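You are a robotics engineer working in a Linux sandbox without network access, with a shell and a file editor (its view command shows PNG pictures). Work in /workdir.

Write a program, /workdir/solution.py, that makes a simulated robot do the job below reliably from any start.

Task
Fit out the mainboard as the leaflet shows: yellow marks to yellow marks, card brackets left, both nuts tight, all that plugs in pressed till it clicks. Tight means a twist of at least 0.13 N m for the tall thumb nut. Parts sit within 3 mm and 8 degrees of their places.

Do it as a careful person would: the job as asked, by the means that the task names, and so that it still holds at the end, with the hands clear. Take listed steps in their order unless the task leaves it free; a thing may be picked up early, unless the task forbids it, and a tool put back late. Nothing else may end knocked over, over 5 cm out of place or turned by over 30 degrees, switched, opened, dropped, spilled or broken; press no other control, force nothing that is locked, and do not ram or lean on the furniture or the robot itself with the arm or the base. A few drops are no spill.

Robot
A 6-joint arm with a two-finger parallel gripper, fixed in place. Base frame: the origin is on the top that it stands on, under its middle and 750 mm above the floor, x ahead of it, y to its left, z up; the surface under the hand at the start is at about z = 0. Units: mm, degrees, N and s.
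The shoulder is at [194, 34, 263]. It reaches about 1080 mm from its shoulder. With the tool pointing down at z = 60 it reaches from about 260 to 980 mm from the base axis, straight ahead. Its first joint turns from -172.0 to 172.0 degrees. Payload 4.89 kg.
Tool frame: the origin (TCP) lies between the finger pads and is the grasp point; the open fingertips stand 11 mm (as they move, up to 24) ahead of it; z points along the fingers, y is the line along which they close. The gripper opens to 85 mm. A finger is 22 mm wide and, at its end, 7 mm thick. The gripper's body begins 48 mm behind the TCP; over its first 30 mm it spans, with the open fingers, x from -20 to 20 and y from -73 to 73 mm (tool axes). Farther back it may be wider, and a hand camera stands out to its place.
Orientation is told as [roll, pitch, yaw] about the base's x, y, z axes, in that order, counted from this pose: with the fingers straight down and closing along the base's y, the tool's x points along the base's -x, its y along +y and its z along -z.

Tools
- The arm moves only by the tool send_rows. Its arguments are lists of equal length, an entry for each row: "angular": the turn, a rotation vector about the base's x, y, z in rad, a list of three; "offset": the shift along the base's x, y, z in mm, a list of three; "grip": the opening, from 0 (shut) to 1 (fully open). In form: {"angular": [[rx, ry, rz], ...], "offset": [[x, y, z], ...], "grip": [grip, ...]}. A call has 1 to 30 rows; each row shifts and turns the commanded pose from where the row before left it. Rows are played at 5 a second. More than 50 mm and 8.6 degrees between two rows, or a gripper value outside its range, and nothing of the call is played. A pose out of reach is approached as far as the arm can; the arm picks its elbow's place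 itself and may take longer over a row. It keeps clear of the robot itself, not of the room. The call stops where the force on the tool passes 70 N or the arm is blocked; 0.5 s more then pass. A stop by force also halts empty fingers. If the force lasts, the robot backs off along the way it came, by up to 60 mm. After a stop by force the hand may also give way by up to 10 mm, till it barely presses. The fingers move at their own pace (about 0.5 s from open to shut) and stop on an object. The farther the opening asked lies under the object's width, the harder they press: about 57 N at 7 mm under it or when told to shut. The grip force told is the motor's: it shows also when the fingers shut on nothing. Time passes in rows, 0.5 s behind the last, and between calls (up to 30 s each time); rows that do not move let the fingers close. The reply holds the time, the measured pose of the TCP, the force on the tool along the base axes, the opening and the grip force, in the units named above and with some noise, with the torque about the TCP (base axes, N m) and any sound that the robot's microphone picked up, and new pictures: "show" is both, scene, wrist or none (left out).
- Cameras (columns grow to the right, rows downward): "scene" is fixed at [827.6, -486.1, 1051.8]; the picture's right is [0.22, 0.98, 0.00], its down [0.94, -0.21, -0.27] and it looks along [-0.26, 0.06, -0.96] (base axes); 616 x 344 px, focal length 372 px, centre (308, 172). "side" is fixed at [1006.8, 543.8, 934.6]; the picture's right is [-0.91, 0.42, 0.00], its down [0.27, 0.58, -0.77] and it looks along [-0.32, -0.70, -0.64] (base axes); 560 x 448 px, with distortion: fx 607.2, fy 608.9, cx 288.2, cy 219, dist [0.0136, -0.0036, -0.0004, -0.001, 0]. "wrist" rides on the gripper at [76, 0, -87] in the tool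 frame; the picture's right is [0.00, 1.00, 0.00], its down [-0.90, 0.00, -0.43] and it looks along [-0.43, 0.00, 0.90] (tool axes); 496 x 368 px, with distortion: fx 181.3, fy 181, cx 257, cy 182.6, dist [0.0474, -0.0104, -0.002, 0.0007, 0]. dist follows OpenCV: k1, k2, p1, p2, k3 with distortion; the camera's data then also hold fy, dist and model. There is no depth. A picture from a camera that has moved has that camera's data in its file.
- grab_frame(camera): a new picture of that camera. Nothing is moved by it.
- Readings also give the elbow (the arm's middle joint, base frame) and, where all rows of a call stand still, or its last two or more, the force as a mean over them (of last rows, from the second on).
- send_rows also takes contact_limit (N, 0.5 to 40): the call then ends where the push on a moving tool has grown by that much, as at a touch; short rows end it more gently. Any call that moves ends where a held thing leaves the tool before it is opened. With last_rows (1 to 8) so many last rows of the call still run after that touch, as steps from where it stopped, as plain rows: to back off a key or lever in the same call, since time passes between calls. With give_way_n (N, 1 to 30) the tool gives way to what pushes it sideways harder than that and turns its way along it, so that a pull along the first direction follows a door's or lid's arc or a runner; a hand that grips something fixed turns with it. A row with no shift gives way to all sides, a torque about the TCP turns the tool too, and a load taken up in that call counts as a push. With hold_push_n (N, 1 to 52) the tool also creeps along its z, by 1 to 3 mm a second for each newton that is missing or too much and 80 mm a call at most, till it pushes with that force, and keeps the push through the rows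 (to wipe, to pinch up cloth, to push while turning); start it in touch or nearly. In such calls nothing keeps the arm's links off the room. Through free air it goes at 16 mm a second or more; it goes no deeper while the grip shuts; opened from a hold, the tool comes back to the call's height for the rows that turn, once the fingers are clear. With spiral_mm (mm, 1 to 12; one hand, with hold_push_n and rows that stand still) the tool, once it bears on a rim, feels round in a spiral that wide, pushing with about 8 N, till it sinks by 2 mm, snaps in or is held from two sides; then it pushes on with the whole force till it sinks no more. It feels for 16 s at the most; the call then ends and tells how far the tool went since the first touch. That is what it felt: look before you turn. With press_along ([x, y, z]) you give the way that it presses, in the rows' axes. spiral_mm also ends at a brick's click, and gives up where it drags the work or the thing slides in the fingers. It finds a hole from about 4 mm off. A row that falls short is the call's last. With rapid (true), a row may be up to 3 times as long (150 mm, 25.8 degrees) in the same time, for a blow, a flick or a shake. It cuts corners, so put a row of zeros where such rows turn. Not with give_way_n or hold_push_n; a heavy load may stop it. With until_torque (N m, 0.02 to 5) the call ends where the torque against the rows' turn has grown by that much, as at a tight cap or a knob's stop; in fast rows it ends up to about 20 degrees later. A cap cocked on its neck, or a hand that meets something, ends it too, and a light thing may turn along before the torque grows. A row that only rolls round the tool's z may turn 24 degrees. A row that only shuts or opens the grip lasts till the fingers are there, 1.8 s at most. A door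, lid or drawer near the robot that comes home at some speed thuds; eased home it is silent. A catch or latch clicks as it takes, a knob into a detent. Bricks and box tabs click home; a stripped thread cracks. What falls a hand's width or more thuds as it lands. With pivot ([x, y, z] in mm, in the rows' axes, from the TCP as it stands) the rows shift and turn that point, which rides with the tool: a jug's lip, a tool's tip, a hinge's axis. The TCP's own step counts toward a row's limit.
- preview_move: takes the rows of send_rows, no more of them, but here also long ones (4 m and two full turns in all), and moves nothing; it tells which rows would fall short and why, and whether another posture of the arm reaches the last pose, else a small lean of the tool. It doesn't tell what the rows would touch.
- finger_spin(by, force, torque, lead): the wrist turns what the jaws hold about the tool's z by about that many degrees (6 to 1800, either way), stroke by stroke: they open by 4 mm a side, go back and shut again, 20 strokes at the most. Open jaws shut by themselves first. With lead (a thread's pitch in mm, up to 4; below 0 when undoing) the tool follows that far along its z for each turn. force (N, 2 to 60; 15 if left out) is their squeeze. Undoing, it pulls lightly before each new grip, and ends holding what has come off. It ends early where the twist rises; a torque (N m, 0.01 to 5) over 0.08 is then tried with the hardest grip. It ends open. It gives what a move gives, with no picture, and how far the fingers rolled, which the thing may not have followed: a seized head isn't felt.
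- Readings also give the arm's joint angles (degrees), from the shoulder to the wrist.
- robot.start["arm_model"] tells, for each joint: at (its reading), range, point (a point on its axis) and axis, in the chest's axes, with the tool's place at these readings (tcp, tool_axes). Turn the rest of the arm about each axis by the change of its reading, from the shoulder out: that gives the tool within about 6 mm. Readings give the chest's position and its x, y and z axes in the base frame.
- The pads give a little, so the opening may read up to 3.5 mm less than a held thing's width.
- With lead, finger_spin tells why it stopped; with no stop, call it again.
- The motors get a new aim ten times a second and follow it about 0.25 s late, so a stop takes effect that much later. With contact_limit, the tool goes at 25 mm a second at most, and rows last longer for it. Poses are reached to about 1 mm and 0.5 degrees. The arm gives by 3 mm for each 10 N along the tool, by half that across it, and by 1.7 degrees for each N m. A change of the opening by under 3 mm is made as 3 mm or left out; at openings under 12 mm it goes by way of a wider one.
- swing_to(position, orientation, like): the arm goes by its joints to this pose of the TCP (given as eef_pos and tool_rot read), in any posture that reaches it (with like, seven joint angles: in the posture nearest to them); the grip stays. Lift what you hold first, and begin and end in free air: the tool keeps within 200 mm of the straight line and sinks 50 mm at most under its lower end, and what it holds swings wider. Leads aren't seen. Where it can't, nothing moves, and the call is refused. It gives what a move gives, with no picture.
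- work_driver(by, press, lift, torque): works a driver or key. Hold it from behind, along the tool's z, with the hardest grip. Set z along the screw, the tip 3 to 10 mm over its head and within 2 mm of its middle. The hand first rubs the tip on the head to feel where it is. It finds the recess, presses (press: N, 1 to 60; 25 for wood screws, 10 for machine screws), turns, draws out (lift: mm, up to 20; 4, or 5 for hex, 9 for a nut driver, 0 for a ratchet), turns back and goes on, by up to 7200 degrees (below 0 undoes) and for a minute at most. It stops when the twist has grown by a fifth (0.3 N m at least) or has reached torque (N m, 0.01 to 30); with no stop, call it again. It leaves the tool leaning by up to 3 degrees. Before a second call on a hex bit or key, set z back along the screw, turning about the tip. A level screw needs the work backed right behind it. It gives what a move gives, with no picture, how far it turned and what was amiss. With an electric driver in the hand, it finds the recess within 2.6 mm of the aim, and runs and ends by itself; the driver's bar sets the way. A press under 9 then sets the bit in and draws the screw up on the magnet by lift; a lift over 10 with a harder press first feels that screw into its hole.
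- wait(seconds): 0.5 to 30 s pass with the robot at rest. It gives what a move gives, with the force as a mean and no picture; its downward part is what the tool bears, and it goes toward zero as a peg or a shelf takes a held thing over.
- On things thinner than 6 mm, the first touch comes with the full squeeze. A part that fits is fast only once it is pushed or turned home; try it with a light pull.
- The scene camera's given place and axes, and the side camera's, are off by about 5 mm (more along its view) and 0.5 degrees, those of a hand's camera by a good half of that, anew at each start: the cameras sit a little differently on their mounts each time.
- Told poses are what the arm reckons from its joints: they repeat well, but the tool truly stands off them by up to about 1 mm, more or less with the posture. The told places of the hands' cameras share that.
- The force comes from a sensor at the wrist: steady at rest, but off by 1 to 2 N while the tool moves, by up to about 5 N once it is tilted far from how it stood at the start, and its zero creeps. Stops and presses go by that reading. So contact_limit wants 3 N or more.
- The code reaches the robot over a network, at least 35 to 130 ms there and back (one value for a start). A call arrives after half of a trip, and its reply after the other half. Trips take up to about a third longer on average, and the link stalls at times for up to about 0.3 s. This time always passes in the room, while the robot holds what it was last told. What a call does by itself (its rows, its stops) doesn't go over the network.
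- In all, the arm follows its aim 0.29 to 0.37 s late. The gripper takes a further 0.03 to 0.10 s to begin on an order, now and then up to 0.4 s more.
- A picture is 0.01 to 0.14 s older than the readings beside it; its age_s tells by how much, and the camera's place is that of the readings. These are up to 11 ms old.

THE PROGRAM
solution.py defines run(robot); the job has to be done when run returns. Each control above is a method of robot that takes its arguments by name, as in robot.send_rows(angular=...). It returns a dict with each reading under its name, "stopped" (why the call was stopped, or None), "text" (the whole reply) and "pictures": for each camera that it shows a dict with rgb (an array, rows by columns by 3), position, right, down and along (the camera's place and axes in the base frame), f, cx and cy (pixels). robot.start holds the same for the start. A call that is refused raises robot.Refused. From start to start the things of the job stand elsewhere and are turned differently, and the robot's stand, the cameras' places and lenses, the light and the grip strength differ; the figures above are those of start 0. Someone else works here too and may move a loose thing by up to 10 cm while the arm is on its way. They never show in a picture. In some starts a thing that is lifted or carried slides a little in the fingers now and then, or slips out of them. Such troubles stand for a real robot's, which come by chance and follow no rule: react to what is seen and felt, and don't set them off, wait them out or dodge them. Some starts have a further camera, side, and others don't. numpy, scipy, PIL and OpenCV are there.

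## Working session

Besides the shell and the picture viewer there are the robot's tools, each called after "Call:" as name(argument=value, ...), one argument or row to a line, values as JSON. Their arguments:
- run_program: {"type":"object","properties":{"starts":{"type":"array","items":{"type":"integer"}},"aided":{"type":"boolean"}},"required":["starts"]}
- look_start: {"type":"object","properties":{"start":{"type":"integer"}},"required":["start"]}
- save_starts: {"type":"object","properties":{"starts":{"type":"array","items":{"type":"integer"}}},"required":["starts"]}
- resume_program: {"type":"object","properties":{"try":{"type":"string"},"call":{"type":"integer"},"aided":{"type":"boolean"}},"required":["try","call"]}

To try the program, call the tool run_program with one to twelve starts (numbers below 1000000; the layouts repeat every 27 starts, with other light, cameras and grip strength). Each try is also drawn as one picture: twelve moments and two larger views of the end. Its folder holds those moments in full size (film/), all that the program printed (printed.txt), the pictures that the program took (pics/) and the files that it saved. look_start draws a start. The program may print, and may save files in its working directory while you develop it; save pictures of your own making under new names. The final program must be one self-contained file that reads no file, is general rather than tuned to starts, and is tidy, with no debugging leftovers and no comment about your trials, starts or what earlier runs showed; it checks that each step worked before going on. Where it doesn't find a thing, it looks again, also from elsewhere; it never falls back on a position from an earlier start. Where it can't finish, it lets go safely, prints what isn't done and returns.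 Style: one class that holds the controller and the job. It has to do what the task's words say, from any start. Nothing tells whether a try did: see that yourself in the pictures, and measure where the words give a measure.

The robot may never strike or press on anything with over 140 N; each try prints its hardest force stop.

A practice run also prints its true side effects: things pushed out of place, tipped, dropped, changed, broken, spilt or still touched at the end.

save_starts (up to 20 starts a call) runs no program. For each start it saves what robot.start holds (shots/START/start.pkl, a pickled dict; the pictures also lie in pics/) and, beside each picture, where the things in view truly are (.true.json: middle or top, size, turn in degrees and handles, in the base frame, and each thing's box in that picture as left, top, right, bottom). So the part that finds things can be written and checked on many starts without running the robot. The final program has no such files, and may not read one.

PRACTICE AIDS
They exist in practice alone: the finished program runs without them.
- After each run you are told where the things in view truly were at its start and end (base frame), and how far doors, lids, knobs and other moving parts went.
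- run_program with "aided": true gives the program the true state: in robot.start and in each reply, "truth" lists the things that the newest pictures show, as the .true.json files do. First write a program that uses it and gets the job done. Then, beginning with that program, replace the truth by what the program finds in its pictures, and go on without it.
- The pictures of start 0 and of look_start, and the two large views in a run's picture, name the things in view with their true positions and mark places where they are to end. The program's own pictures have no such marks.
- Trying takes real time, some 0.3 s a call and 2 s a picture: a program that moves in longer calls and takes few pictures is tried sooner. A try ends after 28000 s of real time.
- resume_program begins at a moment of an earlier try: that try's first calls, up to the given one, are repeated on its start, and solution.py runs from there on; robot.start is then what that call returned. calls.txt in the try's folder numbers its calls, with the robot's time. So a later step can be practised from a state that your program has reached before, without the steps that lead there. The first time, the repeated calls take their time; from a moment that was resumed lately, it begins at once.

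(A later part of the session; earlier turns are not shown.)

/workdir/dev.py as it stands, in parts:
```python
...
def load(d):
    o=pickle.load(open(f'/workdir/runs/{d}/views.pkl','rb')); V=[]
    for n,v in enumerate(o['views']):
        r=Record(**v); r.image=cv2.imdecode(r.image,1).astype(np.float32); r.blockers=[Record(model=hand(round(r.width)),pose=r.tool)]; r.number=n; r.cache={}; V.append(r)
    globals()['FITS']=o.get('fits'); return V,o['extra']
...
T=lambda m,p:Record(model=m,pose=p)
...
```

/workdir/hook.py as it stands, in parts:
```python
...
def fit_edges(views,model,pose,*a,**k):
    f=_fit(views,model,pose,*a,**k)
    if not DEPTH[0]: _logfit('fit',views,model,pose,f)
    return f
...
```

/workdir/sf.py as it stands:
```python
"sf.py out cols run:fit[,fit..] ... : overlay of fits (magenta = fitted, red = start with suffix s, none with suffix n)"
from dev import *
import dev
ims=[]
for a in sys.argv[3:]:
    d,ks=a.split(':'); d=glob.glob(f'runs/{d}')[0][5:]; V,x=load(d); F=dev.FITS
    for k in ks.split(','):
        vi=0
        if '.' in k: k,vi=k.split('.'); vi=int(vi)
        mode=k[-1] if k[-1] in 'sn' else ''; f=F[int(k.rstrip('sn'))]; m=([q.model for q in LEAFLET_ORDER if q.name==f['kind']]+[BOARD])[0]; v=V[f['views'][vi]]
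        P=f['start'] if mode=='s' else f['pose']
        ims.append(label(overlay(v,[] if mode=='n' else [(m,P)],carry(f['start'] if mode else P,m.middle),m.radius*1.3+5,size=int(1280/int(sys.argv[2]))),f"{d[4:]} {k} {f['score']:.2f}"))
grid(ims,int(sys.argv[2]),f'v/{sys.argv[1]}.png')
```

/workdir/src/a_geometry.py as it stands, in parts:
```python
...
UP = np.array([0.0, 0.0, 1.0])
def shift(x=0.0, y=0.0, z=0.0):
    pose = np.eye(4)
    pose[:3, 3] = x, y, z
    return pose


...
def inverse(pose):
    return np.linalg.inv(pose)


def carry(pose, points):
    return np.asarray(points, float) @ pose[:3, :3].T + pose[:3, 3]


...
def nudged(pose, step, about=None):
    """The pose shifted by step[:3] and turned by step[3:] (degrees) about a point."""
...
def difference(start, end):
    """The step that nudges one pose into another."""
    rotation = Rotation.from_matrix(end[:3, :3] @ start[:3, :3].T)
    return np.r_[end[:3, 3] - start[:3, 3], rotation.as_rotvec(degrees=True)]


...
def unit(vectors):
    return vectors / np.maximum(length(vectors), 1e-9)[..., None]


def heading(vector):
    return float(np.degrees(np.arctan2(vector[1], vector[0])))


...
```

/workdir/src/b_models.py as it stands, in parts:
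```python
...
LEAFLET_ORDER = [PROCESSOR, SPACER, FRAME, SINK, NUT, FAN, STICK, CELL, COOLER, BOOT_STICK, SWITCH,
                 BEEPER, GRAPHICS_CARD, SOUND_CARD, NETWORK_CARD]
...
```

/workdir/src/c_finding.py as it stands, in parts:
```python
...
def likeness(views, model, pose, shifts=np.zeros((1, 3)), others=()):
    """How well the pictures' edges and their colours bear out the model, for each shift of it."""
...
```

```bash
cd /workdir; cat > t16.py <<'E'
from dev import *
import dev
def cases(d):
    V,x=load(d); F=dev.FITS; last=None
    for k,(a,b) in enumerate(zip(F,F[1:])):
        if a['who']=='search' and b['who']=='search' and a['views']==b['views'] and len(a['views'])==1 and a['kind']==b['kind'] and V[a['views'][0]].width<80:
            n=a['views'][0]; first=last!=n-1; last=n
            if first: yield k,V[n],[q for q in LEAFLET_ORDER if q.name==a['kind']][0],a['start']
if __name__=='__main__':
  for d in ['013_start1','013_start10','013_start16','013_start17']:
    print(d)
    for k,v,K,P in cases(d):
        ax=v.tool[:3,:3]; sp=np.kron(np.eye(2),ax)
        down=unit(-UP+ax[2,1]*ax[:,1])
        f0=fit_edges([v],K.model,P,sp*[.3,.25,.3,.3,.5,.5],(1.5,))
        res=[]
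        for r in range(-12,13,3):
            Q=nudged(P,np.r_[0,0,0,r*ax[:,1]],carry(v.tool,12*UP)); S=np.arange(-2,12.1,.5)
            e,c=likeness([v],K.model,Q,S[:,None]*down)
            res.append((e.max(),r,S[e.argmax()],shift(*S[e.argmax()]*down)@Q))
        e0=likeness([v],K.model,f0.pose)[0][0]
        res.sort(key=lambda t:-t[0]); out=[]
        for e,r,s,Q in res[:3]:
            f=fit_edges([v],K.model,Q,sp*[.3,.25,.5,.3,1.5,.5],(2,1.5)); out.append((f.score,likeness([v],K.model,f.pose)[0][0],r,s,f))
        sc,e,r,s,f=max(out,key=lambda t:t[0]+t[1])
        c=shift(*K.model.middle); Ti=inverse(v.tool); d0=difference(Ti@P@c,Ti@f0.pose@c); d1=difference(Ti@P@c,Ti@f.pose@c)
        print(f'{k:4d} v{v.number} {K.name[:8]:8} {f0.score:.2f} {e0:.2f} {d0[[0,1,2,4]].round(1)} | {sc:.2f} {e:.2f} r{r} s{s} {d1[[0,2,4]].round(1)}','<<<' if sc+e>f0.score+e0+.1 else '')
E
OMP_NUM_THREADS=1 python t16.py
```

```text
013_start1
  40 v42 processo 0.66 0.35 [-0.3  0.2 -0.2 -0.5] | 0.73 0.36 r-3 s0.0 [-0.7  0.2 -1.6] 
  53 v50 processo 0.63 0.35 [-0.4 -0.  -0.1  0.2] | 0.62 0.36 r-3 s0.0 [-0.6  0.2 -0.4] 
  59 v53 spacer   0.69 0.25 [ 0.3  0.   0.2 -0. ] | 0.71 0.25 r0 s0.5 [0.1 0.6 0. ] 
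  72 v61 spacer   0.47 0.14 [ 0.3 -0.   0.2 -0.1] | 0.64 0.19 r0 s1.5 [ 0.1  1.6 -0. ] <<<
  94 v74 spacer   0.64 0.21 [-0.1  0.1 -0.1  0.1] | 0.66 0.21 r0 s-0.5 [ 0.  -0.4  0.2] 
 108 v82 spacer   0.68 0.23 [0.1 0.  0.1 0. ] | 0.69 0.23 r0 s0.5 [-0.   0.4  0.4] 
 114 v85 socket f 0.78 0.42 [-0.1  0.5  0.2 -0.2] | 0.77 0.43 r0 s0.0 [-0.2  0.3 -0.4] 
 128 v107 heat sin 0.70 0.27 [-0.   0.4  0.1 -0.1] | 0.68 0.28 r0 s1.0 [-0.3  1.2  0.4] 
 142 v126 thumb nu 0.53 0.30 [-0.4 -0.1 -0.3  0.5] | 0.80 0.43 r6 s3.0 [-0.9  2.7  6.1] <<<
 146 v131 thumb nu 0.68 0.21 [-0.1  0.3  0.   0. ] | 0.70 0.22 r-3 s0.5 [-0.9  0.6 -1.2] 
 160 v141 thumb nu 0.38 0.16 [-0.   0.1  0.   0.2] | 0.77 0.42 r6 s5.0 [-2.2  3.9  6.4] <<<
 164 v146 thumb nu 0.72 0.26 [ 0.1  0.3  0.1 -0. ] | 0.72 0.26 r0 s0.5 [0.  0.4 0.1] 
 168 v148 fan      0.69 0.25 [-0.  -0.3  0.2 -0.3] | 0.71 0.25 r0 s0.5 [-0.2  0.4 -0.5] 
 174 v151 memory s 0.61 0.34 [ 0.1  0.1  0.  -0.2] | 0.70 0.37 r6 s12.0 [ 1.4 12.   5.4] <<<
 183 v155 memory s 0.67 0.43 [ 0.4 -0.2  0.1 -0.6] | 0.70 0.51 r-9 s-2.0 [-2.2 -2.2 -9.1] <<<
 207 v172 memory s 0.78 0.53 [0.8 0.2 0.1 0.8] | 0.82 0.56 r0 s1.5 [1.2 0.9 0.3] 
 214 v181 memory s 0.69 0.44 [ 0.2  0.  -0.   0. ] | 0.70 0.45 r0 s2.0 [0.1 2.  0.2] 
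 239 v195 memory s 0.72 0.45 [-0.2 -0.1  0.   0.2] | 0.76 0.46 r6 s6.5 [1.5 6.3 5.8] 
 400 v282 chipset  0.72 0.27 [-0.1  0.2 -0.2 -0. ] | 0.73 0.27 r0 s-0.5 [ 0.1 -0.5 -0.1] 
 413 v290 chipset  0.73 0.27 [-0.1  0.4 -0.   0.2] | 0.74 0.27 r-3 s0.0 [-0.4  0.2 -0.5] 
 419 v293 boot sti 0.59 0.27 [ 0.1 -0.1  0.2 -0.1] | 0.78 0.35 r3 s-1.5 [ 0.6 -1.6  2.5] <<<
 425 v296 power sw 0.65 0.26 [-0.2  0.  -0.1  0. ] | 0.69 0.29 r6 s0.5 [0.5 0.3 6.4] 
 429 v301 power sw 0.65 0.32 [-0.   0.   0.1  0.1] | 0.66 0.33 r6 s0.0 [ 1.  -0.1  5.9] 
 433 v306 power sw 0.50 0.19 [-0.2 -0.  -0.1 -0. ] | 0.60 0.21 r0 s-0.5 [-0.3 -0.8  0.3] <<<
 442 v317 beeper   0.57 0.13 [-0.  -0.1  0.  -0. ] | 0.60 0.16 r-6 s1.5 [-1.5  1.2 -5.8] 
 453 v330 graphics 0.68 0.29 [-0.1 -0.1  0.   0.1] | 0.78 0.36 r0 s1.0 [-0.7  1.   0.6] <<<
 459 v333 sound ca 0.72 0.37 [ 0.   0.  -0.  -0.1] | 0.73 0.38 r-3 s-1.5 [-0.7 -1.  -1.7] 
 465 v336 network  0.69 0.30 [ 0.2 -0.1  0.1 -0. ] | 0.69 0.31 r6 s6.5 [1.6 6.9 5.6] 
 489 v353 network  0.39 0.12 [-0.4 -0.1  0.1 -0.1] | 0.76 0.41 r0 s4.5 [-3.3  2.2 -0.4] <<<
013_start10
  52 v42 processo 0.55 0.35 [ 0.1  0.1  0.2 -0.4] | 0.66 0.40 r-6 s2.0 [-0.6  2.2 -4.7] <<<
  59 v48 processo 0.59 0.39 [ 0.2  0.3  0.1 -0.5] | 0.62 0.40 r0 s0.5 [-0.   0.5 -1.5] 
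  65 v51 spacer   0.69 0.21 [ 0.1 -0.2  0.   0. ] | 0.70 0.21 r0 s0.0 [0.  0.1 0.3] 
  71 v54 spacer   0.74 0.24 [ 0.3 -0.1  0.2 -0. ] | 0.77 0.26 r3 s0.5 [0.6 0.3 2.5] 
  77 v57 socket f 0.71 0.45 [ 0.2  0.2  0.2 -0.3] | 0.70 0.45 r0 s0.5 [ 0.   0.6 -0.6] 
  83 v60 heat sin 0.40 0.22 [ 0.1 -0.2  0.3 -0.3] | 0.69 0.32 r-3 s4.5 [-0.6  4.6 -0.7] <<<
  89 v63 thumb nu 0.64 0.19 [-0.1 -0.1  0.   0.1] | 0.64 0.19 r0 s0.0 [-0.1  0.1  0.5] 
  95 v66 thumb nu 0.46 0.19 [ 0.3 -0.   0.2  0. ] | 0.73 0.29 r0 s1.5 [1.1 1.  0.5] <<<
  99 v71 thumb nu 0.73 0.27 [ 0.1  0.1  0.1 -0. ] | 0.74 0.28 r0 s0.5 [-0.   0.5  0.2] 
 105 v74 fan      0.59 0.25 [-0.1 -0.2  0.1  0.2] | 0.61 0.25 r0 s0.0 [-0.   0.1  0.5] 
 112 v80 fan      0.57 0.24 [-0.  -0.3  0.1 -0.3] | 0.60 0.24 r-3 s0.0 [-0.4  0.3 -1.2] 
 119 v86 fan      0.56 0.24 [-0.3 -0.2 -0.1 -0. ] | 0.58 0.25 r0 s-0.5 [-0.1 -0.5  0.1] 
 126 v92 memory s 0.72 0.49 [0.3 0.1 0.  0. ] | 0.74 0.49 r0 s2.5 [0.2 2.4 0.7] 
 135 v96 memory s 0.72 0.46 [ 0.1 -0.   0.   0.2] | 0.74 0.49 r6 s7.5 [1.7 7.3 6. ] 
 141 v99 memory s 0.75 0.48 [ 0.  -0.   0.   0.2] | 0.75 0.48 r0 s0.0 [0.  0.1 0.3] 
 147 v102 memory s 0.76 0.48 [ 0.2  0.2 -0.  -0. ] | 0.76 0.49 r0 s2.5 [-0.   2.4  1.1] 
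 277 v190 chipset  0.73 0.35 [ 0.4 -0.4  0.1 -0.2] | 0.74 0.35 r0 s1.0 [ 0.1  0.6 -0.8] 
 283 v193 boot sti 0.53 0.21 [0.  0.  0.1 0. ] | 0.66 0.29 r12 s0.5 [ 2.9  0.  12.1] <<<
 305 v206 power sw 0.42 0.11 [-0.1 -0.1 -0.1  0.1] | 0.69 0.23 r-6 s2.5 [ 0.5  1.4 -5.6] <<<
 310 v211 power sw 0.49 0.20 [0.  0.1 0.1 0.1] | 0.60 0.24 r3 s0.5 [0.4 0.5 3.6] <<<
 318 v217 power sw 0.32 0.06 [ 0.1 -0.1  0.1 -0.1] | 0.45 0.15 r12 s-2.0 [ 2.2 -2.2 12. ] <<<
 328 v224 beeper   0.37 0.17 [-0.2 -0.  -0.1  0.1] | 0.74 0.35 r-3 s4.5 [-4.1  3.5 -3.1] <<<
 338 v244 beeper   0.53 0.17 [ 0.2  0.1  0.2 -0.1] | 0.62 0.22 r-3 s1.5 [-0.6  1.6 -2.7] <<<
 400 v281 graphics 0.68 0.28 [0.3 0.3 0.1 0.1] | 0.69 0.29 r-3 s3.0 [-0.9  2.7 -2.5] 
 406 v284 sound ca 0.73 0.38 [ 0.   0.1 -0.  -0.2] | 0.68 0.37 r-6 s-0.5 [-1.5  0.4 -6.2] 
 412 v287 network  0.62 0.28 [ 0.2  0.5  0.1 -0.2] | 0.60 0.26 r6 s8.5 [1.5 8.8 6. ] 
 418 v290 network  0.60 0.27 [-0.   0.2  0.   0. ] | 0.61 0.26 r3 s4.0 [0.8 4.2 3.3] 
 424 v293 network  0.61 0.27 [-0.1  0.3 -0.   0.1] | 0.58 0.25 r6 s7.5 [1.4 7.7 6.1] 
 430 v296 network  0.62 0.25 [ 0.2  0.1  0.1 -0. ] | 0.62 0.26 r0 s0.5 [0.1 0.6 0.1] 
013_start16
  39 v42 processo 0.64 0.35 [ 0.5  0.5  0.3 -0.1] | 0.66 0.35 r0 s1.0 [ 0.4  0.7 -0.2] 
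  48 v46 spacer   0.74 0.27 [ 0.3  0.2  0.2 -0. ] | 0.76 0.29 r0 s1.0 [0.  1.  0.1] 
  57 v50 spacer   0.63 0.22 [-0.1  0.2 -0.1  0. ] | 0.68 0.22 r0 s-0.5 [-0.  -0.4  0.1] 
  63 v53 socket f 0.70 0.44 [-0.4 -0.5  0.  -0.1] | 0.70 0.44 r-3 s1.0 [-0.7  0.5 -0.9] 
  69 v56 heat sin 0.69 0.29 [-0.4 -0.6  0.  -0.3] | 0.64 0.27 r-3 s-1.5 [-0.5 -1.1 -1.8] 
  75 v59 thumb nu 0.35 0.20 [0.1 0.1 0.1 0. ] | 0.84 0.49 r6 s4.5 [-1.4  3.2  6.5] <<<
  79 v64 thumb nu 0.75 0.35 [ 0.  -0.3  0.1 -0.1] | 0.74 0.35 r0 s0.5 [-0.1  0.5  0. ] 
  85 v67 thumb nu 0.41 0.15 [ 0.1 -0.4  0.1  0. ] | 0.67 0.29 r0 s2.5 [ 1.6  1.4 -0.5] <<<
  89 v72 thumb nu 0.68 0.20 [-0.1  0.2 -0.   0.1] | 0.66 0.19 r0 s-0.5 [ 0.  -0.3  0. ] 
  95 v75 fan      0.60 0.26 [-0.  -0.4  0.1 -0.5] | 0.62 0.27 r-3 s0.0 [-0.3  0.4 -1.2] 
 101 v78 memory s 0.74 0.45 [-0.1 -0.4 -0.   0.1] | 0.73 0.46 r9 s12.0 [ 2.3 11.7 10.1] 
 108 v84 memory s 0.73 0.47 [ 0.1 -0.3  0.   0. ] | 0.74 0.47 r0 s1.0 [0.1 1.1 0.4] 
 114 v87 memory s 0.70 0.44 [ 0.3 -0.3  0.1 -0.1] | 0.74 0.48 r3 s5.0 [0.7 4.9 3.1] 
 120 v90 memory s 0.71 0.46 [ 0.1 -0.4  0.   0.1] | 0.69 0.48 r6 s8.0 [1.6 7.7 6.1] 
 126 v93 coin cel 0.53 0.30 [-0.   0.1 -0.   0. ] | 0.53 0.29 r0 s-0.5 [ 0.1 -0.3  0.2] 
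 133 v99 coin cel 0.49 0.26 [ 0.2 -0.1  0.2  0. ] | 0.52 0.26 r0 s0.5 [0.1 0.7 0.3] 
 140 v105 coin cel 0.52 0.23 [-0.1 -0.  -0.   0.1] | 0.52 0.24 r0 s-0.5 [ 0.  -0.3  0.5] 
 147 v111 coin cel 0.49 0.29 [ 0.2  0.   0.1 -0.1] | 0.54 0.33 r-6 s2.0 [-1.2  2.1 -5.3] 
 153 v114 chipset  0.75 0.34 [-0.1 -0.3 -0.1 -0.2] | 0.77 0.35 r0 s0.0 [-0.  -0.2 -0.3] 
 159 v117 boot sti 0.44 0.14 [ 0.  -0.   0.1 -0.1] | 0.45 0.16 r9 s0.0 [ 2.3 -0.   9.7] 
 182 v130 boot sti 0.36 0.17 [-0.   0.1  0.   0. ] | 0.66 0.23 r-9 s12.0 [-12.    6.7  -8.7] <<<
 186 v135 boot sti 0.47 0.15 [ 0.  -0.   0.1 -0.2] | 0.45 0.17 r9 s0.5 [2.1 0.2 9.1] 
 209 v148 boot sti 0.56 0.22 [ 0.   0.2  0.  -0. ] | 0.74 0.31 r-3 s2.5 [ 0.7  2.  -2.4] <<<
 213 v153 power sw 0.43 0.12 [ 0.3  0.   0.2 -0.1] | 0.64 0.25 r-3 s2.5 [-0.5  2.6 -2.4] <<<
 217 v158 power sw 0.61 0.20 [ 0.2 -0.2  0.2 -0.1] | 0.69 0.24 r-6 s1.5 [-0.2  0.7 -5.6] <<<
 221 v163 power sw 0.51 0.18 [ 0.2 -0.   0.1 -0. ] | 0.54 0.21 r3 s1.0 [0.4 1.  3. ] 
 229 v169 power sw 0.39 0.09 [ 0.2  0.   0.1 -0. ] | 0.41 0.07 r-12 s4.5 [ -2.    4.6 -12.6] 
 237 v175 beeper   0.46 0.19 [-0.2  0.1 -0.2  0. ] | 0.53 0.22 r-6 s0.0 [-0.7 -0.5 -5.9] 
 241 v180 beeper   0.41 0.20 [-0.  -0.1 -0.   0.1] | 0.72 0.30 r-6 s9.5 [-7.6  7.3 -5.3] <<<
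 245 v185 beeper   0.51 0.12 [-0. -0.  0.  0.] | 0.57 0.17 r-12 s1.5 [ -2.2   1.3 -12.1] <<<
 253 v191 beeper   0.33 0.04 [ 0.   0.1  0.  -0. ] | 0.62 0.23 r-3 s2.0 [ 1.   1.1 -2.7] <<<
 257 v196 graphics 0.67 0.28 [ 0.2  0.1  0.  -0.2] | 0.68 0.26 r0 s6.5 [-0.1  6.5  0. ] 
 263 v199 sound ca 0.74 0.36 [-0.1 -0.1 -0.   0.3] | 0.71 0.35 r0 s3.5 [-0.2  3.4  0.6] 
 269 v202 network  0.61 0.26 [ 0.   0.2  0.1 -0.4] | 0.63 0.27 r0 s1.0 [-0.1  0.9 -0.3] 
013_start17
  41 v45 processo 0.68 0.40 [ 0.2  0.   0.1 -0.6] | 0.67 0.41 r0 s0.5 [ 0.1  0.4 -1.4] 
  49 v55 spacer   0.66 0.20 [ 0.1 -0.1  0.1  0. ] | 0.67 0.20 r0 s0.0 [0.1 0.1 0.2] 
  55 v58 spacer   0.33 0.06 [ 0.1 -0.   0.1 -0. ] | 0.83 0.31 r0 s1.5 [ 0.9  1.3 -0.1] <<<
  59 v63 spacer   0.75 0.23 [ 0.  -0.1  0.  -0. ] | 0.76 0.23 r0 s0.0 [0.  0.1 0.1] 
  65 v66 socket f 0.74 0.43 [ 0.2 -0.2  0.2  0.1] | 0.73 0.43 r0 s0.5 [ 0.   0.4 -0. ] 
  71 v69 heat sin 0.62 0.30 [ 0.3 -0.4  0.1  0. ] | 0.62 0.29 r0 s1.0 [0.4 0.9 0.5] 
  77 v72 thumb nu 0.66 0.34 [-0.5 -0.1 -0.3  0.5] | 0.77 0.42 r6 s2.0 [0.  2.1 6.4] <<<
  81 v77 thumb nu 0.77 0.31 [-0.3 -0.3 -0.2  0. ] | 0.74 0.33 r-3 s-0.5 [-0.8 -0.2 -1.2] 
  87 v80 thumb nu 0.76 0.39 [-0.6 -0.  -0.3  0.5] | 0.75 0.40 r3 s3.0 [-1.4  1.8  2.5] 
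  91 v85 thumb nu 0.64 0.27 [ 0.1  0.   0.1 -0.3] | 0.65 0.28 r0 s0.5 [-0.1  0.4 -0.6] 
  97 v88 fan      0.70 0.34 [-0.2 -0.1  0.2  0.1] | 0.71 0.33 r0 s0.0 [-0.2  0.2  0. ] 
 104 v94 memory s 0.59 0.34 [ 0.1 -0.1  0.   0.1] | 0.65 0.44 r-12 s-2.0 [ -3.2  -2.4 -11.5] <<<
 110 v97 memory s 0.74 0.45 [ 0.3 -0.1 -0.  -0. ] | 0.77 0.48 r3 s4.5 [0.8 4.5 3.3] 
 116 v100 memory s 0.73 0.44 [ 0.1 -0.2  0.  -0. ] | 0.75 0.46 r6 s6.5 [1.5 6.4 5.7] 
 122 v103 memory s 0.73 0.46 [ 0.  -0.2  0.   0.2] | 0.77 0.46 r3 s4.0 [0.8 4.  3.3] 
 222 v163 chipset  0.74 0.36 [ 0.4 -0.5  0.2 -0.1] | 0.76 0.36 r3 s0.5 [0.6 0.1 0.6] 
 228 v166 boot sti 0.53 0.20 [ 0.2  0.   0.2 -0.2] | 0.54 0.24 r9 s0.5 [2.3 0.4 8.9] 
 234 v169 power sw 0.49 0.14 [ 0.2  0.1  0.1 -0.1] | 0.65 0.26 r-6 s2.5 [ 0.5  1.2 -5.4] <<<
 238 v174 power sw 0.47 0.24 [ 0.1 -0.1  0.1 -0.1] | 0.50 0.27 r3 s0.0 [0.5 0.  1.7] 
 269 v193 beeper   0.37 0.11 [-0.1  0.1 -0.   0. ] | 0.66 0.27 r-3 s6.0 [-4.9  4.4 -2.8] <<<
 273 v198 beeper   0.48 0.13 [ 0.1  0.   0.1 -0. ] | 0.58 0.18 r-9 s2.5 [-1.5  2.3 -8.9] <<<
 400 v272 graphics 0.69 0.31 [ 0.2  0.1 -0.  -0.5] | 0.70 0.31 r-3 s-1.5 [-0.6 -1.8 -2.5] 
 406 v275 sound ca 0.75 0.35 [ 0.2  0.1 -0.  -0.1] | 0.74 0.34 r-3 s-2.0 [-0.7 -1.6 -2.3] 
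 459 v307 sound ca 0.19 0.07 [ 0.1  0.4  0.1 -0.1] | 0.39 0.26 r-6 s-0.5 [ 0.1 -0.4 -6.3] <<<
 466 v319 sound ca 0.48 0.27 [-0.2  0.1 -0.1  0.7] | 0.70 0.45 r0 s6.5 [-4.8  3.5 -0.8] <<<
 473 v331 sound ca 0.47 0.25 [0.6 0.2 0.2 0.6] | 0.61 0.32 r-6 s3.0 [ 3.6  0.9 -5.4] <<<
 477 v336 network  0.67 0.32 [-0.  -0.3  0.   0. ] | 0.68 0.32 r0 s0.0 [0.  0.1 0. ] 
```

```bash
cd /workdir; OMP_NUM_THREADS=1 python sf.py a 4 013_start10:328n,328s,329,283s 013_start16:75n,75s,76,159s 013_start17:55s,56,234s,235 && echo ok
```

```text
ok
```

View /workdir/v/a.png

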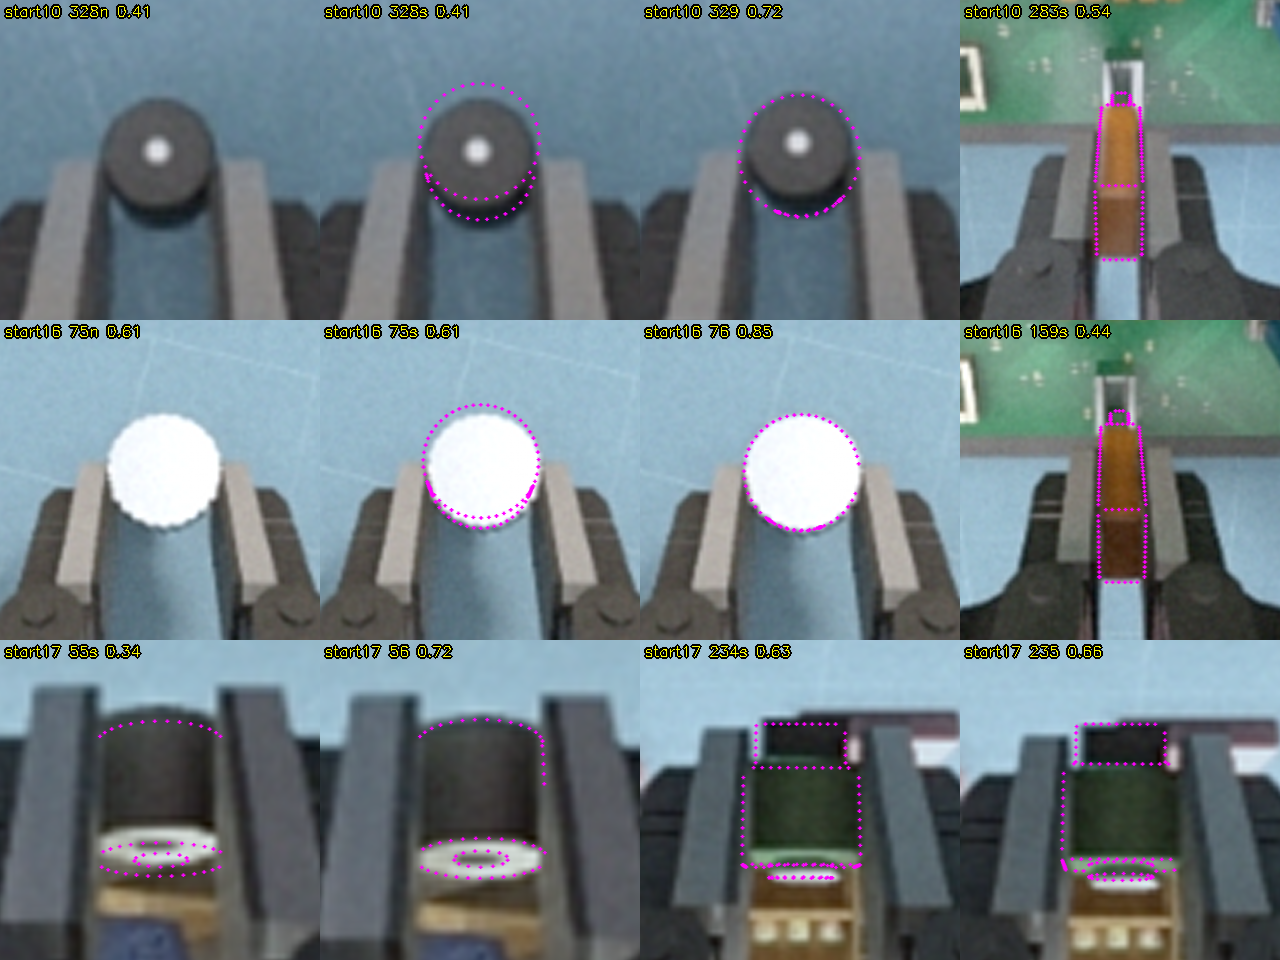

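```bash
cd /workdir; python lg.py '013*' 'fan' 0 26 | cut -c1-170
```

```text
##### 013_start1
327 ===== fan
327 > pick fan at [49.9 -179.1 9.6] lean 1 tilt 1 area 286.0
333 < line_up [-0.2 -0.3 9.4] [-0.3 -0.1 -0.]
334 touch [0.1 -0.5 5.7] [-0.4 0. -0.] F [-0.5,-0.2,1.0] w 59.5
335 {push: 8.9,sp: 3} -> SANK [0.1 -1.1 0.1] [0. -0.1 -0.1] F [-0.2,0.2,1.9] w 59.5 HEARD: 'snap'
338 < sits True cl True
##### 013_start10
158 ===== fan
158 > pick fan at [50.2 -184.8 10.] lean 1 tilt 1 area 286.0
167 < line_up [-0.1 0.4 8.6] [-0.3 0.1 -0.]
168 touch [-0.6 0.4 6.2] [-0.2 0.1 -0.] F [0.3,0.3,0.8] w 59.6
169 {push: 8.4,sp: 3} -> SANK [-3.5 -0.3 0.3] [0.8 0.9 0.7] F [-0.3,0.2,0] w 59.6
170 {push: 29.4} [-3.0 -0.6 0] [0.7 0.8 0.9] F [-5.1,6.4,26.8] w 59.6
173 > press_home seat z 56.0 top+tip 99.95
175 touch [490.4,-400.1,100.8] F [0.2,0.5,0.5] w 0
176 {push: 23.6} [490.4,-400.2,100.7] F [-3.9,6.0,22.3] w 0
178 {push: 48.6} [490.5,-400.3,100.6] F [-8.8,12.6,48.9] w 0
181 > inspect fan at [0.4 56.2 60.2] lean 0 K
184 < inspect True lean 1
184 < sits False cl False
184 SETBACK it is not home
185 > pick fan at [-0.5 59. 60.1] lean 1 tilt 1 area 286.0
192 < line_up [-0.2 0.4 8.7] [0. 0 -0.]
193 touch [0.1 -0.3 5.6] [0. 0 -0.] F [0.7,0.1,-0.2] w 59.6
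194 {push: 8.4,sp: 3} -> SANK [2.4 0 -0.1] [0.1 0.2 1.3] F [0.3,0,-0.4] w 59.6
195 {push: 29.4} [3.2 -0.4 -0.5] [0.1 0 1.1] F [-2.0,8.6,32.3] w 59.6
198 > press_home seat z 56.0 top+tip 99.95
200 touch [490.8,-399.6,100.8] F [0.3,0.1,0.2] w 0
201 {push: 24.2} [490.8,-399.7,100.6] F [-2.3,6.2,25.8] w 0
203 {push: 49.2} [490.8,-399.9,100.5] F [-6.4,11.7,48.8] w 0
206 > inspect fan at [0.2 56.4 59.9] lean 0 K
209 < inspect True lean 1
209 < sits False cl False
##### 013_start16
166 ===== fan
166 > pick fan at [49.7 -185.4 9.5] lean 1 tilt 1 area 286.0
172 < line_up [0 0.3 8.8] [0 -0.5 0.1]
173 touch [0 0.5 6.3] [-0.1 0.2 0.1] F [0.1,0.8,-0.2] w 59.7
174 {push: 8.3,sp: 3} -> SANK [-1.5 1. -0.4] [0 0.1 0.1] F [0,0.5,0.1] w 59.7
175 {push: 29.3} [-0.5 0.3 -0.7] [0 -0.1 0.2] F [-3.9,6.7,32.2] w 59.7 HEARD: 'snap'
179 < sits True cl True
##### 013_start17
176 ===== fan
176 > pick fan at [50.1 -185. 10.1] lean 0 tilt 0 area 286.0
182 < line_up [-0.2 0.5 9.0] [-0.1 0.1 -0.1]
183 touch [-0.3 0.9 7.2] [-0.1 0.1 -0.1] F [0,-0.7,-0.6] w 59.6
184 {push: 8.6,sp: 3} -> SANK [0.8 1.0 3.5] [-0.8 0. -0.4] F [0.7,-3.0,-0.5] w 59.6
185 {push: 29.6} [1.4 0.8 0] [-0.4 -0.3 -0.3] F [-1.7,3.7,27.4] w 59.6
187 {} [441.3,-449.7,83.3] F [0.1,-1.0,-0.2] w 68.4 HEARD: 'snap'
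189 > inspect fan at [0 56.1 60.] lean 0 K
192 < inspect True lean 0
192 < sits True cl True
```

```bash
cd /workdir; grep -m3 -h "spiral_mm" runs/013_start16/log.txt | cut -c1-700; grep -h "finger_spin" -A1 runs/013_start16/log.txt | cut -c1-900 | head -6
```

```text
[55 156s]     {'hold_push_n': 7.8, 'spiral_mm': 3} -> None REL [2.34 0.29 1.73] [-0.7 -0.4 -0.9] F [-3.5, -9.0, 8.3] T [0.12, -0.03, 0.1] w 37.4 {'mean force': [-0.61, -1.56, 6.16], "joints allow a turn about the tool's z of": [30.0, -310.0], 'the tool went since the first touch': [1.2, 1.1, -0.2]}
[74 194s]     {'hold_push_n': 8.3, 'spiral_mm': 3} -> stopped in row 5: it sank and bears again, or is held from two sides; the commanded pose is now the measured one REL [ 6.22 -4.16  3.23] [-0.2 -0.1 -0.2] F [1.4, 1.5, 1.1] T [-0.16, 0.05, -0.06] w 13.3 {'mean force': [0.94, 1.28, 8.19], "joints allow a turn about the tool's z of": [40.0, -310.0], 'the tool went since the first touch': [5.7, -3.7, -0.5], 'stopped in row 5': 'it sank and bears again, or is held from two sides; the commanded pose is now the measured one'}
[79 209s]     {'hold_push_n': 9.6, 'spiral_mm': 4} -> stopped in row 5: it sank and bears again, or is held from two sides; the commanded pose is now the measured one REL [-1.07  0.23 -0.95] [-0.  -0.7  0.2] F [0.7, 0.4, -0.1] T [0.01, 0.03, 0.02] w 13.3 {'mean force': [-1.15, 1.45, 6.9], "joints allow a turn about the tool's z of": [30.0, -310.0], 'the tool went since the first touch': [-1.2, 0.0, -0.3], 'stopped in row 5': 'it sank and bears again, or is held from two sides; the commanded pose is now the measured one'}
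[134 395s]    finger_spin {'by': 1800, 'force': 15, 'torque': 0.2, 'lead': 0.8} -> None REL [-0.32  1.14  2.56] [  0.8  -0.  170.2] F [-0.1, -0.2, -0.4] T [0.03, -0.03, 0.01] w 32.0 {'mean force': [0.1, -0.05, -0.55], 'fingers rolled': 1090.0, 'strokes': 7}
[134 395s] clock: 395.4 | eef_pos: [592.3, -399.8, 91.2] | tool_rot: [0.2, -0.4, 158.9] | wrist_force: [-0.1, -0.2, -0.4] | mean force: [0.1, -0.05, -0.55] | ft_torque: [0.03, -0.03, 0.01] | grip_width: 32.0 | grip_force: 0.0 | joint angles: [-48.4, 38.3, 0.0, 93.9, 131.8, 90.4, 152.7] | elbow: [240.1, -192.0, 597.0] | chest position: [0.0, 0.1, 262.7] | chest axes: [[1.0, 0.0, 0.0], [0.0, 1.0, 0.0], [0.0, 0.0, 1.0]] | fingers rolled: 1090.0 | strokes: 7
[135 473s]    finger_spin {'by': 1800, 'force': 15, 'torque': 0.2, 'lead': 0.8} -> the twist at the wrist rose to the torque asked for REL [-0.08  0.91  0.86] [  -0.3    0.  -129.8] F [-0.3, 0.3, -0.7] T [-0.04, -0.05, 0.0] w 32.0 {'mean force': [-0.09, 0.51, -0.44], 'fingers rolled': 1025.0, 'strokes': 8}
[135 473s] clock: 472.6 | eef_pos: [592.6, -399.9, 89.5] | tool_rot: [0.0, -0.1, -141.1] | wrist_force: [-0.3, 0.3, -0.7] | mean force: [-0.09, 0.51, -0.44] | ft_torque: [-0.04, -0.05, 0.0] | grip_width: 32.0 | grip_force: 0.1 | joint angles: [-48.5, 38.3, 0.0, 94.2, 132.5, 90.1, 92.6] | elbow: [240.0, -192.9, 597.0] | chest position: [0.0, 0.1, 262.7] | chest axes: [[1.0, 0.0, 0.0], [0.0, 1.0, 0.0], [0.0, 0.0, 1.0]] | fingers rolled: 1025.0 | strokes: 8 | stopped: the twist at the wrist rose to the torque asked for
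--
[161 584s]    finger_spin {'by': 1800, 'force': 15, 'torque': 0.2, 'lead': 0.8} -> None REL [0.45 0.61 0.89] [  0.9  -0.6 -59.9] F [-0.1, 0.3, -0.2] T [-0.04, -0.02, 0.0] w 31.6 {'mean force': [0.09, 0.09, -0.09], 'fingers rolled': 960.0, 'strokes': 6}
```

```bash
cd /workdir; python lg.py '013*' 'processor' 0 40 | cut -c1-170
```

```text
##### 013_start1
45 ===== processor
45 > pick processor at [-329. -108.7 20.] lean 0 tilt 15 area 14.5
53 < line_up [-0.2 0 5.2] [0.2 0. 0.1]
54 touch [-0.1 -0.2 1.7] [0.1 0. 0.1] F [0,-0.4,0.5] w 37.6
55 {push: 8.5,sp: 3} -> SANK [-0.9 0.6 2.1] [-0.5 -0.7 -1.8] F [0.7,-0.6,0.6] w 37.6
59 < line_up [0.1 0.3 5.0] [0.1 0 0.1]
60 touch [0 0.6 1.9] [0.1 0 0.1] F [0.1,-0.3,0.2] w 37.6
61 {push: 8.6,sp: 4} -> SANK [-0.5 -0.2 2.3] [-0.5 -0.6 -0.9] F [1.1,-0.5,0.2] w 37.6
65 < line_up [0. 0.2 5.0] [0.1 0.2 0.2]
66 touch [-0.2 0.2 1.6] [0.1 0.2 0.2] F [0,-0.2,0.1] w 37.6
67 {push: 8.4,sp: 4} -> SANK [-0.8 -0.3 2.2] [-0.2 -0.8 -0.2] F [0.9,-0.8,0.6] w 37.6
68 SETBACK it would not go in
69 > set_down at [-155. 25. 2.5] lean 0 w 37.6
72 {cl: 3.5} [-73.8 -189.9 -18.0] [0.2 0 -117.7] F [0,2.1,1.6] w 37.6
74 > inspect processor at [-154.8 25. 3.6] lean 0 K
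77 < inspect True lean 1 TE [-0.1 -0.3 0.6] tilt 0 yaw 150 (est 150)
77 > pick processor at [-154.2 25.2 1.6] lean 1 tilt 1 area 22.0
84 < line_up [0.2 0 4.6] [-0.1 0.1 0.3]
85 touch [0.2 0 -0.7] [-0.1 0.1 0.3] F [0,0.1,1.2] w 37.6
88 < sits True cl False TE [-0.1 -0.6 0.5] tilt 0 yaw -92.0 (est -92)
##### 013_start10
45 ===== processor
45 > pick processor at [-329.1 -115.2 20.8] lean 3 tilt 12 area 14.5
53 < line_up [0.4 -0.2 5.6] [-0.3 0.3 -0.3]
54 touch [0.6 -0.2 -0.2] [-0.3 0.3 -0.3] F [-0.5,-0.1,0] w 37.6
57 > inspect processor at [-0.3 55.8 21.5] lean 0 K
60 < inspect True lean 2 TE [-0.3 -0.4 -0.2] tilt 4 yaw 90 (est 90)
60 < sits False cl False TE [-0.3 -0.4 -0.2] tilt 4 yaw 90 (est 90)
60 SETBACK it is not home
61 > pick processor at [-0.3 53.1 23.1] lean 2 tilt 2 area 33.0
68 < line_up [0.1 0 4.8] [-0.2 0.3 0.1]
69 touch [0.2 -0.6 2.9] [-0.2 0.3 0.1] F [1.0,1.2,0.4] w 37.6
70 {push: 8.5,sp: 3} -> SANK [-0.3 0.3 0.5] [-0.7 -0.3 -0.5] F [2.0,0.9,0.1] w 37.6
73 < sits True cl False TE [-0.5 0.3 0.2] tilt 0 yaw 90 (est 90)
##### 013_start16
45 ===== processor
45 > pick processor at [-329.1 -115.1 20.] lean 1 tilt 26 area 9.5
53 < line_up [1.0 -0.1 5.0] [0.2 -0.1 0.1]
54 touch [1.2 -0.1 2.1] [0.2 -0.1 0.1] F [-0.7,-1.3,0.1] w 37.4
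55 {push: 7.8,sp: 3} [2.3 0.2 1.7] [-0.7 -0.4 -0.9] F [-3.5,-9.0,8.3] w 37.4
59 < line_up [0.5 0.1 4.7] [-0.1 -0.2 -0.1]
60 touch [0.5 0.2 1.3] [-0.1 -0.2 -0.1] F [0,-0.7,-0.2] w 37.4
63 < sits True cl False TE [-0.3 0.6 0.2] tilt 0 yaw 90 (est 90)
##### 013_start17
48 ===== processor
48 > pick processor at [-329.2 -115.4 20.1] lean 1 tilt 14 area 14.5
54 < line_up [0.3 0.5 5.8] [-0.1 0.1 -0.]
55 touch [-0.1 0.2 1.1] [-0.1 0.1 -0.] F [-1.7,-1.2,-0.6] w 37.6
58 < sits True cl False TE [-0.1 0.9 -0.1] tilt 0 yaw 90 (est 90)
```

```bash
cd /workdir; python lg.py '013_start16' 'cell' 0 42 | cut -c1-170; python lg.py '013_start1[07]' 'cell' 2 14 | cut -c1-170;
```

```text
##### 013_start16
236 ===== coin cell
236 > pick coin cell at [-208.2 -115.5 19.8] lean 0 tilt 0 area 14.0
242 < line_up [0.1 0 5.3] [-0.1 0.4 0.1]
243 {cl: 4} [0.3 0 -4.2] [-0.1 0.4 0.1] F [0.6,0.2,-0.2] w 19.1
245 > press_home seat z 24.7 top+tip 51.80
247 touch [700.6,-369.1,54.4] F [0.2,0,0.4] w 0
248 {push: 24.6} [700.4,-369.2,53.7] F [-7.2,4.6,23.7] w 0
250 {push: 49.6} [700.4,-369.3,53.5] F [-13.7,8.7,50.9] w 0
253 > inspect coin cell at [32.1 -104.9 20.2] lean 0 K
256 < inspect True lean 1
256 < sits False cl False
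256 SETBACK it is not home
257 > pick coin cell at [33.3 -105.5 22.1] lean 1 tilt 1 area 14.0
266 < line_up [-0.1 0.3 5.3] [0. -0.1 -0.1]
267 {cl: 4} [0 0.2 -4.5] [0. -0.1 -0.1] F [0.1,0.1,-0.5] w 19.1
269 > press_home seat z 24.7 top+tip 51.80
271 touch [700.8,-369.1,54.2] F [0.4,0.1,0.7] w 0
272 {push: 24.6} [700.7,-369.0,53.7] F [-6.0,5.7,25.7] w 0
274 {push: 49.6} [701.0,-369.3,53.6] F [-9.7,8.5,48.2] w 0
277 > inspect coin cell at [31.5 -104.4 19.9] lean 0 K
280 < inspect True lean 7
280 < sits False cl False
280 SETBACK it is not home
281 > pick coin cell at [30.7 -100.9 21.8] lean 7 tilt 2 area 9.25
288 < line_up [0 0.1 5.8] [-0.1 0.1 -0.]
289 {cl: 4} [0 0 -4.7] [-0.1 0.1 -0.] F [0.4,0.1,1.2] w 19.5
291 > press_home seat z 24.7 top+tip 51.80
293 touch [700.4,-369.0,54.4] F [0.4,0.5,0.8] w 0
294 {push: 24.8} [700.8,-369.1,53.9] F [-6.9,6.2,25.4] w 0
296 {push: 49.8} [701.4,-369.3,53.6] F [-11.1,9.9,49.5] w 0
299 > inspect coin cell at [31.2 -104.9 20.3] lean 0 K
302 < inspect True lean 8
302 < sits False cl False
302 SETBACK it is not home
303 > pick coin cell at [30. -99.8 21.9] lean 8 tilt 3 area 9.25
310 < line_up [0.5 -0.4 4.9] [0.2 -0.2 0.1]
311 {cl: 4} [0.6 -0.6 -3.8] [0.2 -0.2 0.1] F [-0.4,0.2,0.1] w 19.5
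313 > press_home seat z 24.7 top+tip 51.80
315 touch [700.6,-368.4,54.2] F [0.2,0.4,0.4] w 0
316 {push: 24.9} [700.7,-368.5,53.7] F [-4.0,4.1,23.1] w 0
318 {push: 49.9} [700.7,-368.6,53.7] F [-14.3,12.1,49.4] w 0
321 < sits True cl False
##### 013_start10
298 ===== coin cell
298 > pick coin cell at [-208.1 -115.1 19.9] lean 0 tilt 0 area 14.0
299 {} [661.4,-607.4,83.6] F [1.0,0,-0.2] w 49.9
299 #152 coin cell v [104] s0.62 n93 m0.67 e0.36 c0.74 [-0.1,0,0,0,0,0] lean 0.2
300 {cl: 6} [661.3,-607.7,49.1] F [0.6,-0.3,-0.2] w 27.9
301 {} [661.5,-607.6,50.5] F [0.4,1.3,2.6] w 11.2
301 SETBACK the grip has the wrong width
301 > let_go held coin cell w 11.2
302 {} [661.6,-607.3,49.1] F [0.7,0.3,0.2] w 27.9
303 {} [661.7,-607.5,136.3] F [0.3,0.1,-0.5] w 27.9
303 > find_again coin cell
304 {} [739.6,-510.4,134.7] F [0,0.1,-0.1] w 85.1
305 {} [629.0,-550.6,134.6] F [1.3,0.2,-0.5] w 85.1
306 {} [639.2,-668.5,134.9] F [0.4,0.4,-0.3] w 85.1
##### 013_start17
252 ===== coin cell
252 > pick coin cell at [-208.1 -115.1 19.8] lean 0 tilt 0 area 14.0
253 {} [610.8,-659.0,84.7] F [-0.3,-1.2,-0.2] w 50.4
253 #127 coin cell v [105] s0.64 n97 m0.56 e0.30 c0.36 [0,0,0,0,0,0] lean 0.4
254 {cl: 6} [610.7,-658.8,50.2] F [-0.1,-1.1,-0.4] w 28.4
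255 {} [610.8,-659.1,51.5] F [-0.3,-0.6,3.4] w 11.2
255 SETBACK the grip has the wrong width
255 > let_go held coin cell w 11.2
256 {} [610.8,-659.1,51.5] F [0.2,-1.2,-0.7] w 28.4
257 {} [610.9,-658.6,134.9] F [0.1,-0.7,-1.1] w 28.4
257 > find_again coin cell
258 {} [721.9,-604.1,135.2] F [-0.1,-2.1,-1.0] w 85.2
259 {} [605.6,-594.2,135.4] F [0.8,-1.5,-1.1] w 85.2
260 {} [594.0,-723.1,134.7] F [-0.2,-1.0,-0.5] w 85.2
```

```bash
cd /workdir; cat > t17.py <<'E'
from dev import *
import os
for d in ['013_start1','013_start10','013_start16','013_start17']:
    fs=sorted(glob.glob(f'runs/{d}/states/*.pkl'),key=lambda f:int(os.path.basename(f)[:-4])); s=pickle.load(open(fs[-1],'rb'))
    print(d,'board',round(heading(s['_board'][:3,0])),'mat',round(heading(s['mat'][:3,0])),[(p['name'][:6],None if p['seat'] is None else round(heading(p['seat'][:3,0]))) for p in s['_parts']])
    o=pickle.load(open(f'runs/{d}/views.pkl','rb')); T={}
    for v in o['views']:
        for t in v['truth'] or []: T[t['name']]=t
    print('   ',{k:(t['yaw'],t['tilt']) for k,t in T.items()})
print(T['boot stick']); print(T['beeper'])
E
OMP_NUM_THREADS=1 python t17.py; python lg.py '013_start1' 'beeper' 0 44 | cut -c1-170
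```

```text
013_start1 board -92 mat 90 [('proces', 0), ('spacer', None), ('spacer', 0), ('socket', 0), ('heat s', 0), ('thumb ', None), ('thumb ', None), ('fan', 0), ('memory', 0), ('memory', None), ('memory', None), ('memory', None), ('coin c', None), ('chipse', 90), ('boot s', 0), ('power ', 0), ('beeper', None), ('graphi', 0), ('sound ', 0), ('networ', None)]
    {'mainboard': (-92.0, 0), 'processor': (-92.0, 0), 'socket frame': (-92.0, 0), 'heat sink': (-92.0, 0), 'spacer': (117.0, 0), 'memory stick': (-94.0, 112), 'graphics card': (-92.0, 0), 'sound card': (-92.0, 0), 'network card': (153.0, 90), 'beeper': (77.0, 97), 'power switch': (-92.0, 0), 'boot stick': (-92.0, 0)}
013_start10 board 90 mat 90 [('proces', 0), ('spacer', 0), ('spacer', 0), ('socket', 0), ('heat s', 0), ('thumb ', 0), ('thumb ', 150), ('fan', 0), ('memory', 0), ('memory', 0), ('memory', 0), ('memory', 0), ('coin c', None), ('chipse', 0), ('boot s', None), ('power ', 0), ('beeper', None), ('graphi', 0), ('sound ', 0), ('networ', None)]
    {'mainboard': (90.0, 0), 'processor': (90.0, 0), 'socket frame': (90.0, 0), 'heat sink': (91.0, 0), 'spacer': (-79.0, 0), 'memory stick': (90.0, 0), 'graphics card': (90.0, 0), 'sound card': (90.0, 0), 'network card': (90.0, 0), 'beeper': (-111.0, 91), 'power switch': (89.0, 4), 'boot stick': (-81.0, 122)}
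013_start16 board 90 mat 90 [('proces', 0), ('spacer', -120), ('spacer', -120), ('socket', 180), ('heat s', 0), ('thumb ', 90), ('thumb ', 120), ('fan', 0), ('memory', 0), ('memory', 0), ('memory', 0), ('memory', 0), ('coin c', None), ('chipse', 0), ('boot s', None), ('power ', None), ('beeper', None), ('graphi', 0), ('sound ', 0), ('networ', 0)]
    {'mainboard': (90.0, 0), 'processor': (90.0, 0), 'socket frame': (-90.0, 0), 'heat sink': (90.0, 0), 'spacer': (58.0, 0), 'memory stick': (90.0, 0), 'graphics card': (90.0, 0), 'sound card': (90.0, 0), 'network card': (90.0, 0), 'beeper': (-152.0, 0), 'power switch': (88.0, 89), 'boot stick': (90.0, 0)}
013_start17 board 90 mat 90 [('proces', 0), ('spacer', -120), ('spacer', 90), ('socket', 0), ('heat s', 0), ('thumb ', 120), ('thumb ', 60), ('fan', 0), ('memory', 0), ('memory', 0), ('memory', 0), ('memory', 0), ('coin c', None), ('chipse', 0), ('boot s', 0), ('power ', None), ('beeper', None), ('graphi', 0), ('sound ', None), ('networ', 0)]
    {'mainboard': (90.0, 0), 'processor': (90.0, 0), 'socket frame': (90.0, 0), 'heat sink': (-90.0, 0), 'spacer': (141.0, 0), 'memory stick': (90.0, 0), 'graphics card': (90.0, 0), 'sound card': (87.0, 90), 'network card': (90.0, 0), 'beeper': (105.0, 150), 'power switch': (90.0, 102), 'boot stick': (90.0, 1)}
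{'name': 'boot stick', 'centre': [554.0, -344.0, 45.0], 'size': [18.0, 9.0, 44.0], 'yaw': 90.0, 'tilt': 1, 'foot_top_z': [23.0, 67.0]}
{'name': 'beeper', 'centre': [605.0, -399.0, 35.0], 'size': [15.0, 15.0, 21.0], 'yaw': 105.0, 'tilt': 150, 'foot_top_z': [21.0, 49.0]}
##### 013_start1
829 ===== beeper
829 > pick beeper at [407.3 -133.5 7.2] lean 91 tilt 43 area 61.25
833 > set_down at [380. -160. 0.3] lean 0 w 14.8
834 {} -> stopped in row 23: the held thing left the tool [729.0,-11.6,75.6] F [-0.4,1.5,1.6] w 5.2 ,HEARD: 'thud'
834 SETBACK stopped in row 23: the held thing left the tool
836 > find_again beeper
840 > inspect beeper at [380.2 -158.4 10.5] lean 1
843 < inspect True lean 1 TE [0. -1. 1.1] tilt 0 yaw 32.0 (est -172)
843 > pick beeper at [380.3 -158.3 10.1] lean 1 tilt 10 area 59.75
849 < line_up [1.1 -0.8 8.8] [0 0. 0.2]
850 touch [1.4 -1.0 -0.4] [0 0. 0.2] F [-0.8,0.3,1.2] w 14.8
851 {push: 31.0} [3.4 -3.4 -1.7] [-0.3 0. 0.2] F [-0.1,1.9,29.9] w 14.8
854 > press_home seat z 22.9 top+tip 67.50
856 {cl: 4} [439.3,-430.8,63.4] F [-1.1,0,0.4] w 0
858 > inspect beeper at [-31.8 112.9 27.8] lean 0 K
861 < inspect False
861 < sits False cl False
861 SETBACK it is not home
862 > find_again beeper
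866 > inspect beeper at [-33.2 100.3 25.8] lean 104
869 < inspect True lean 103 TE [0.1 -0.3 0.7] tilt 102 yaw 62.0 (est 63)
869 SETBACK there is no way to take it
870 SETBACK there is no way to take it
870 SETBACK the beeper could not be fitted: there is no way to take it
```

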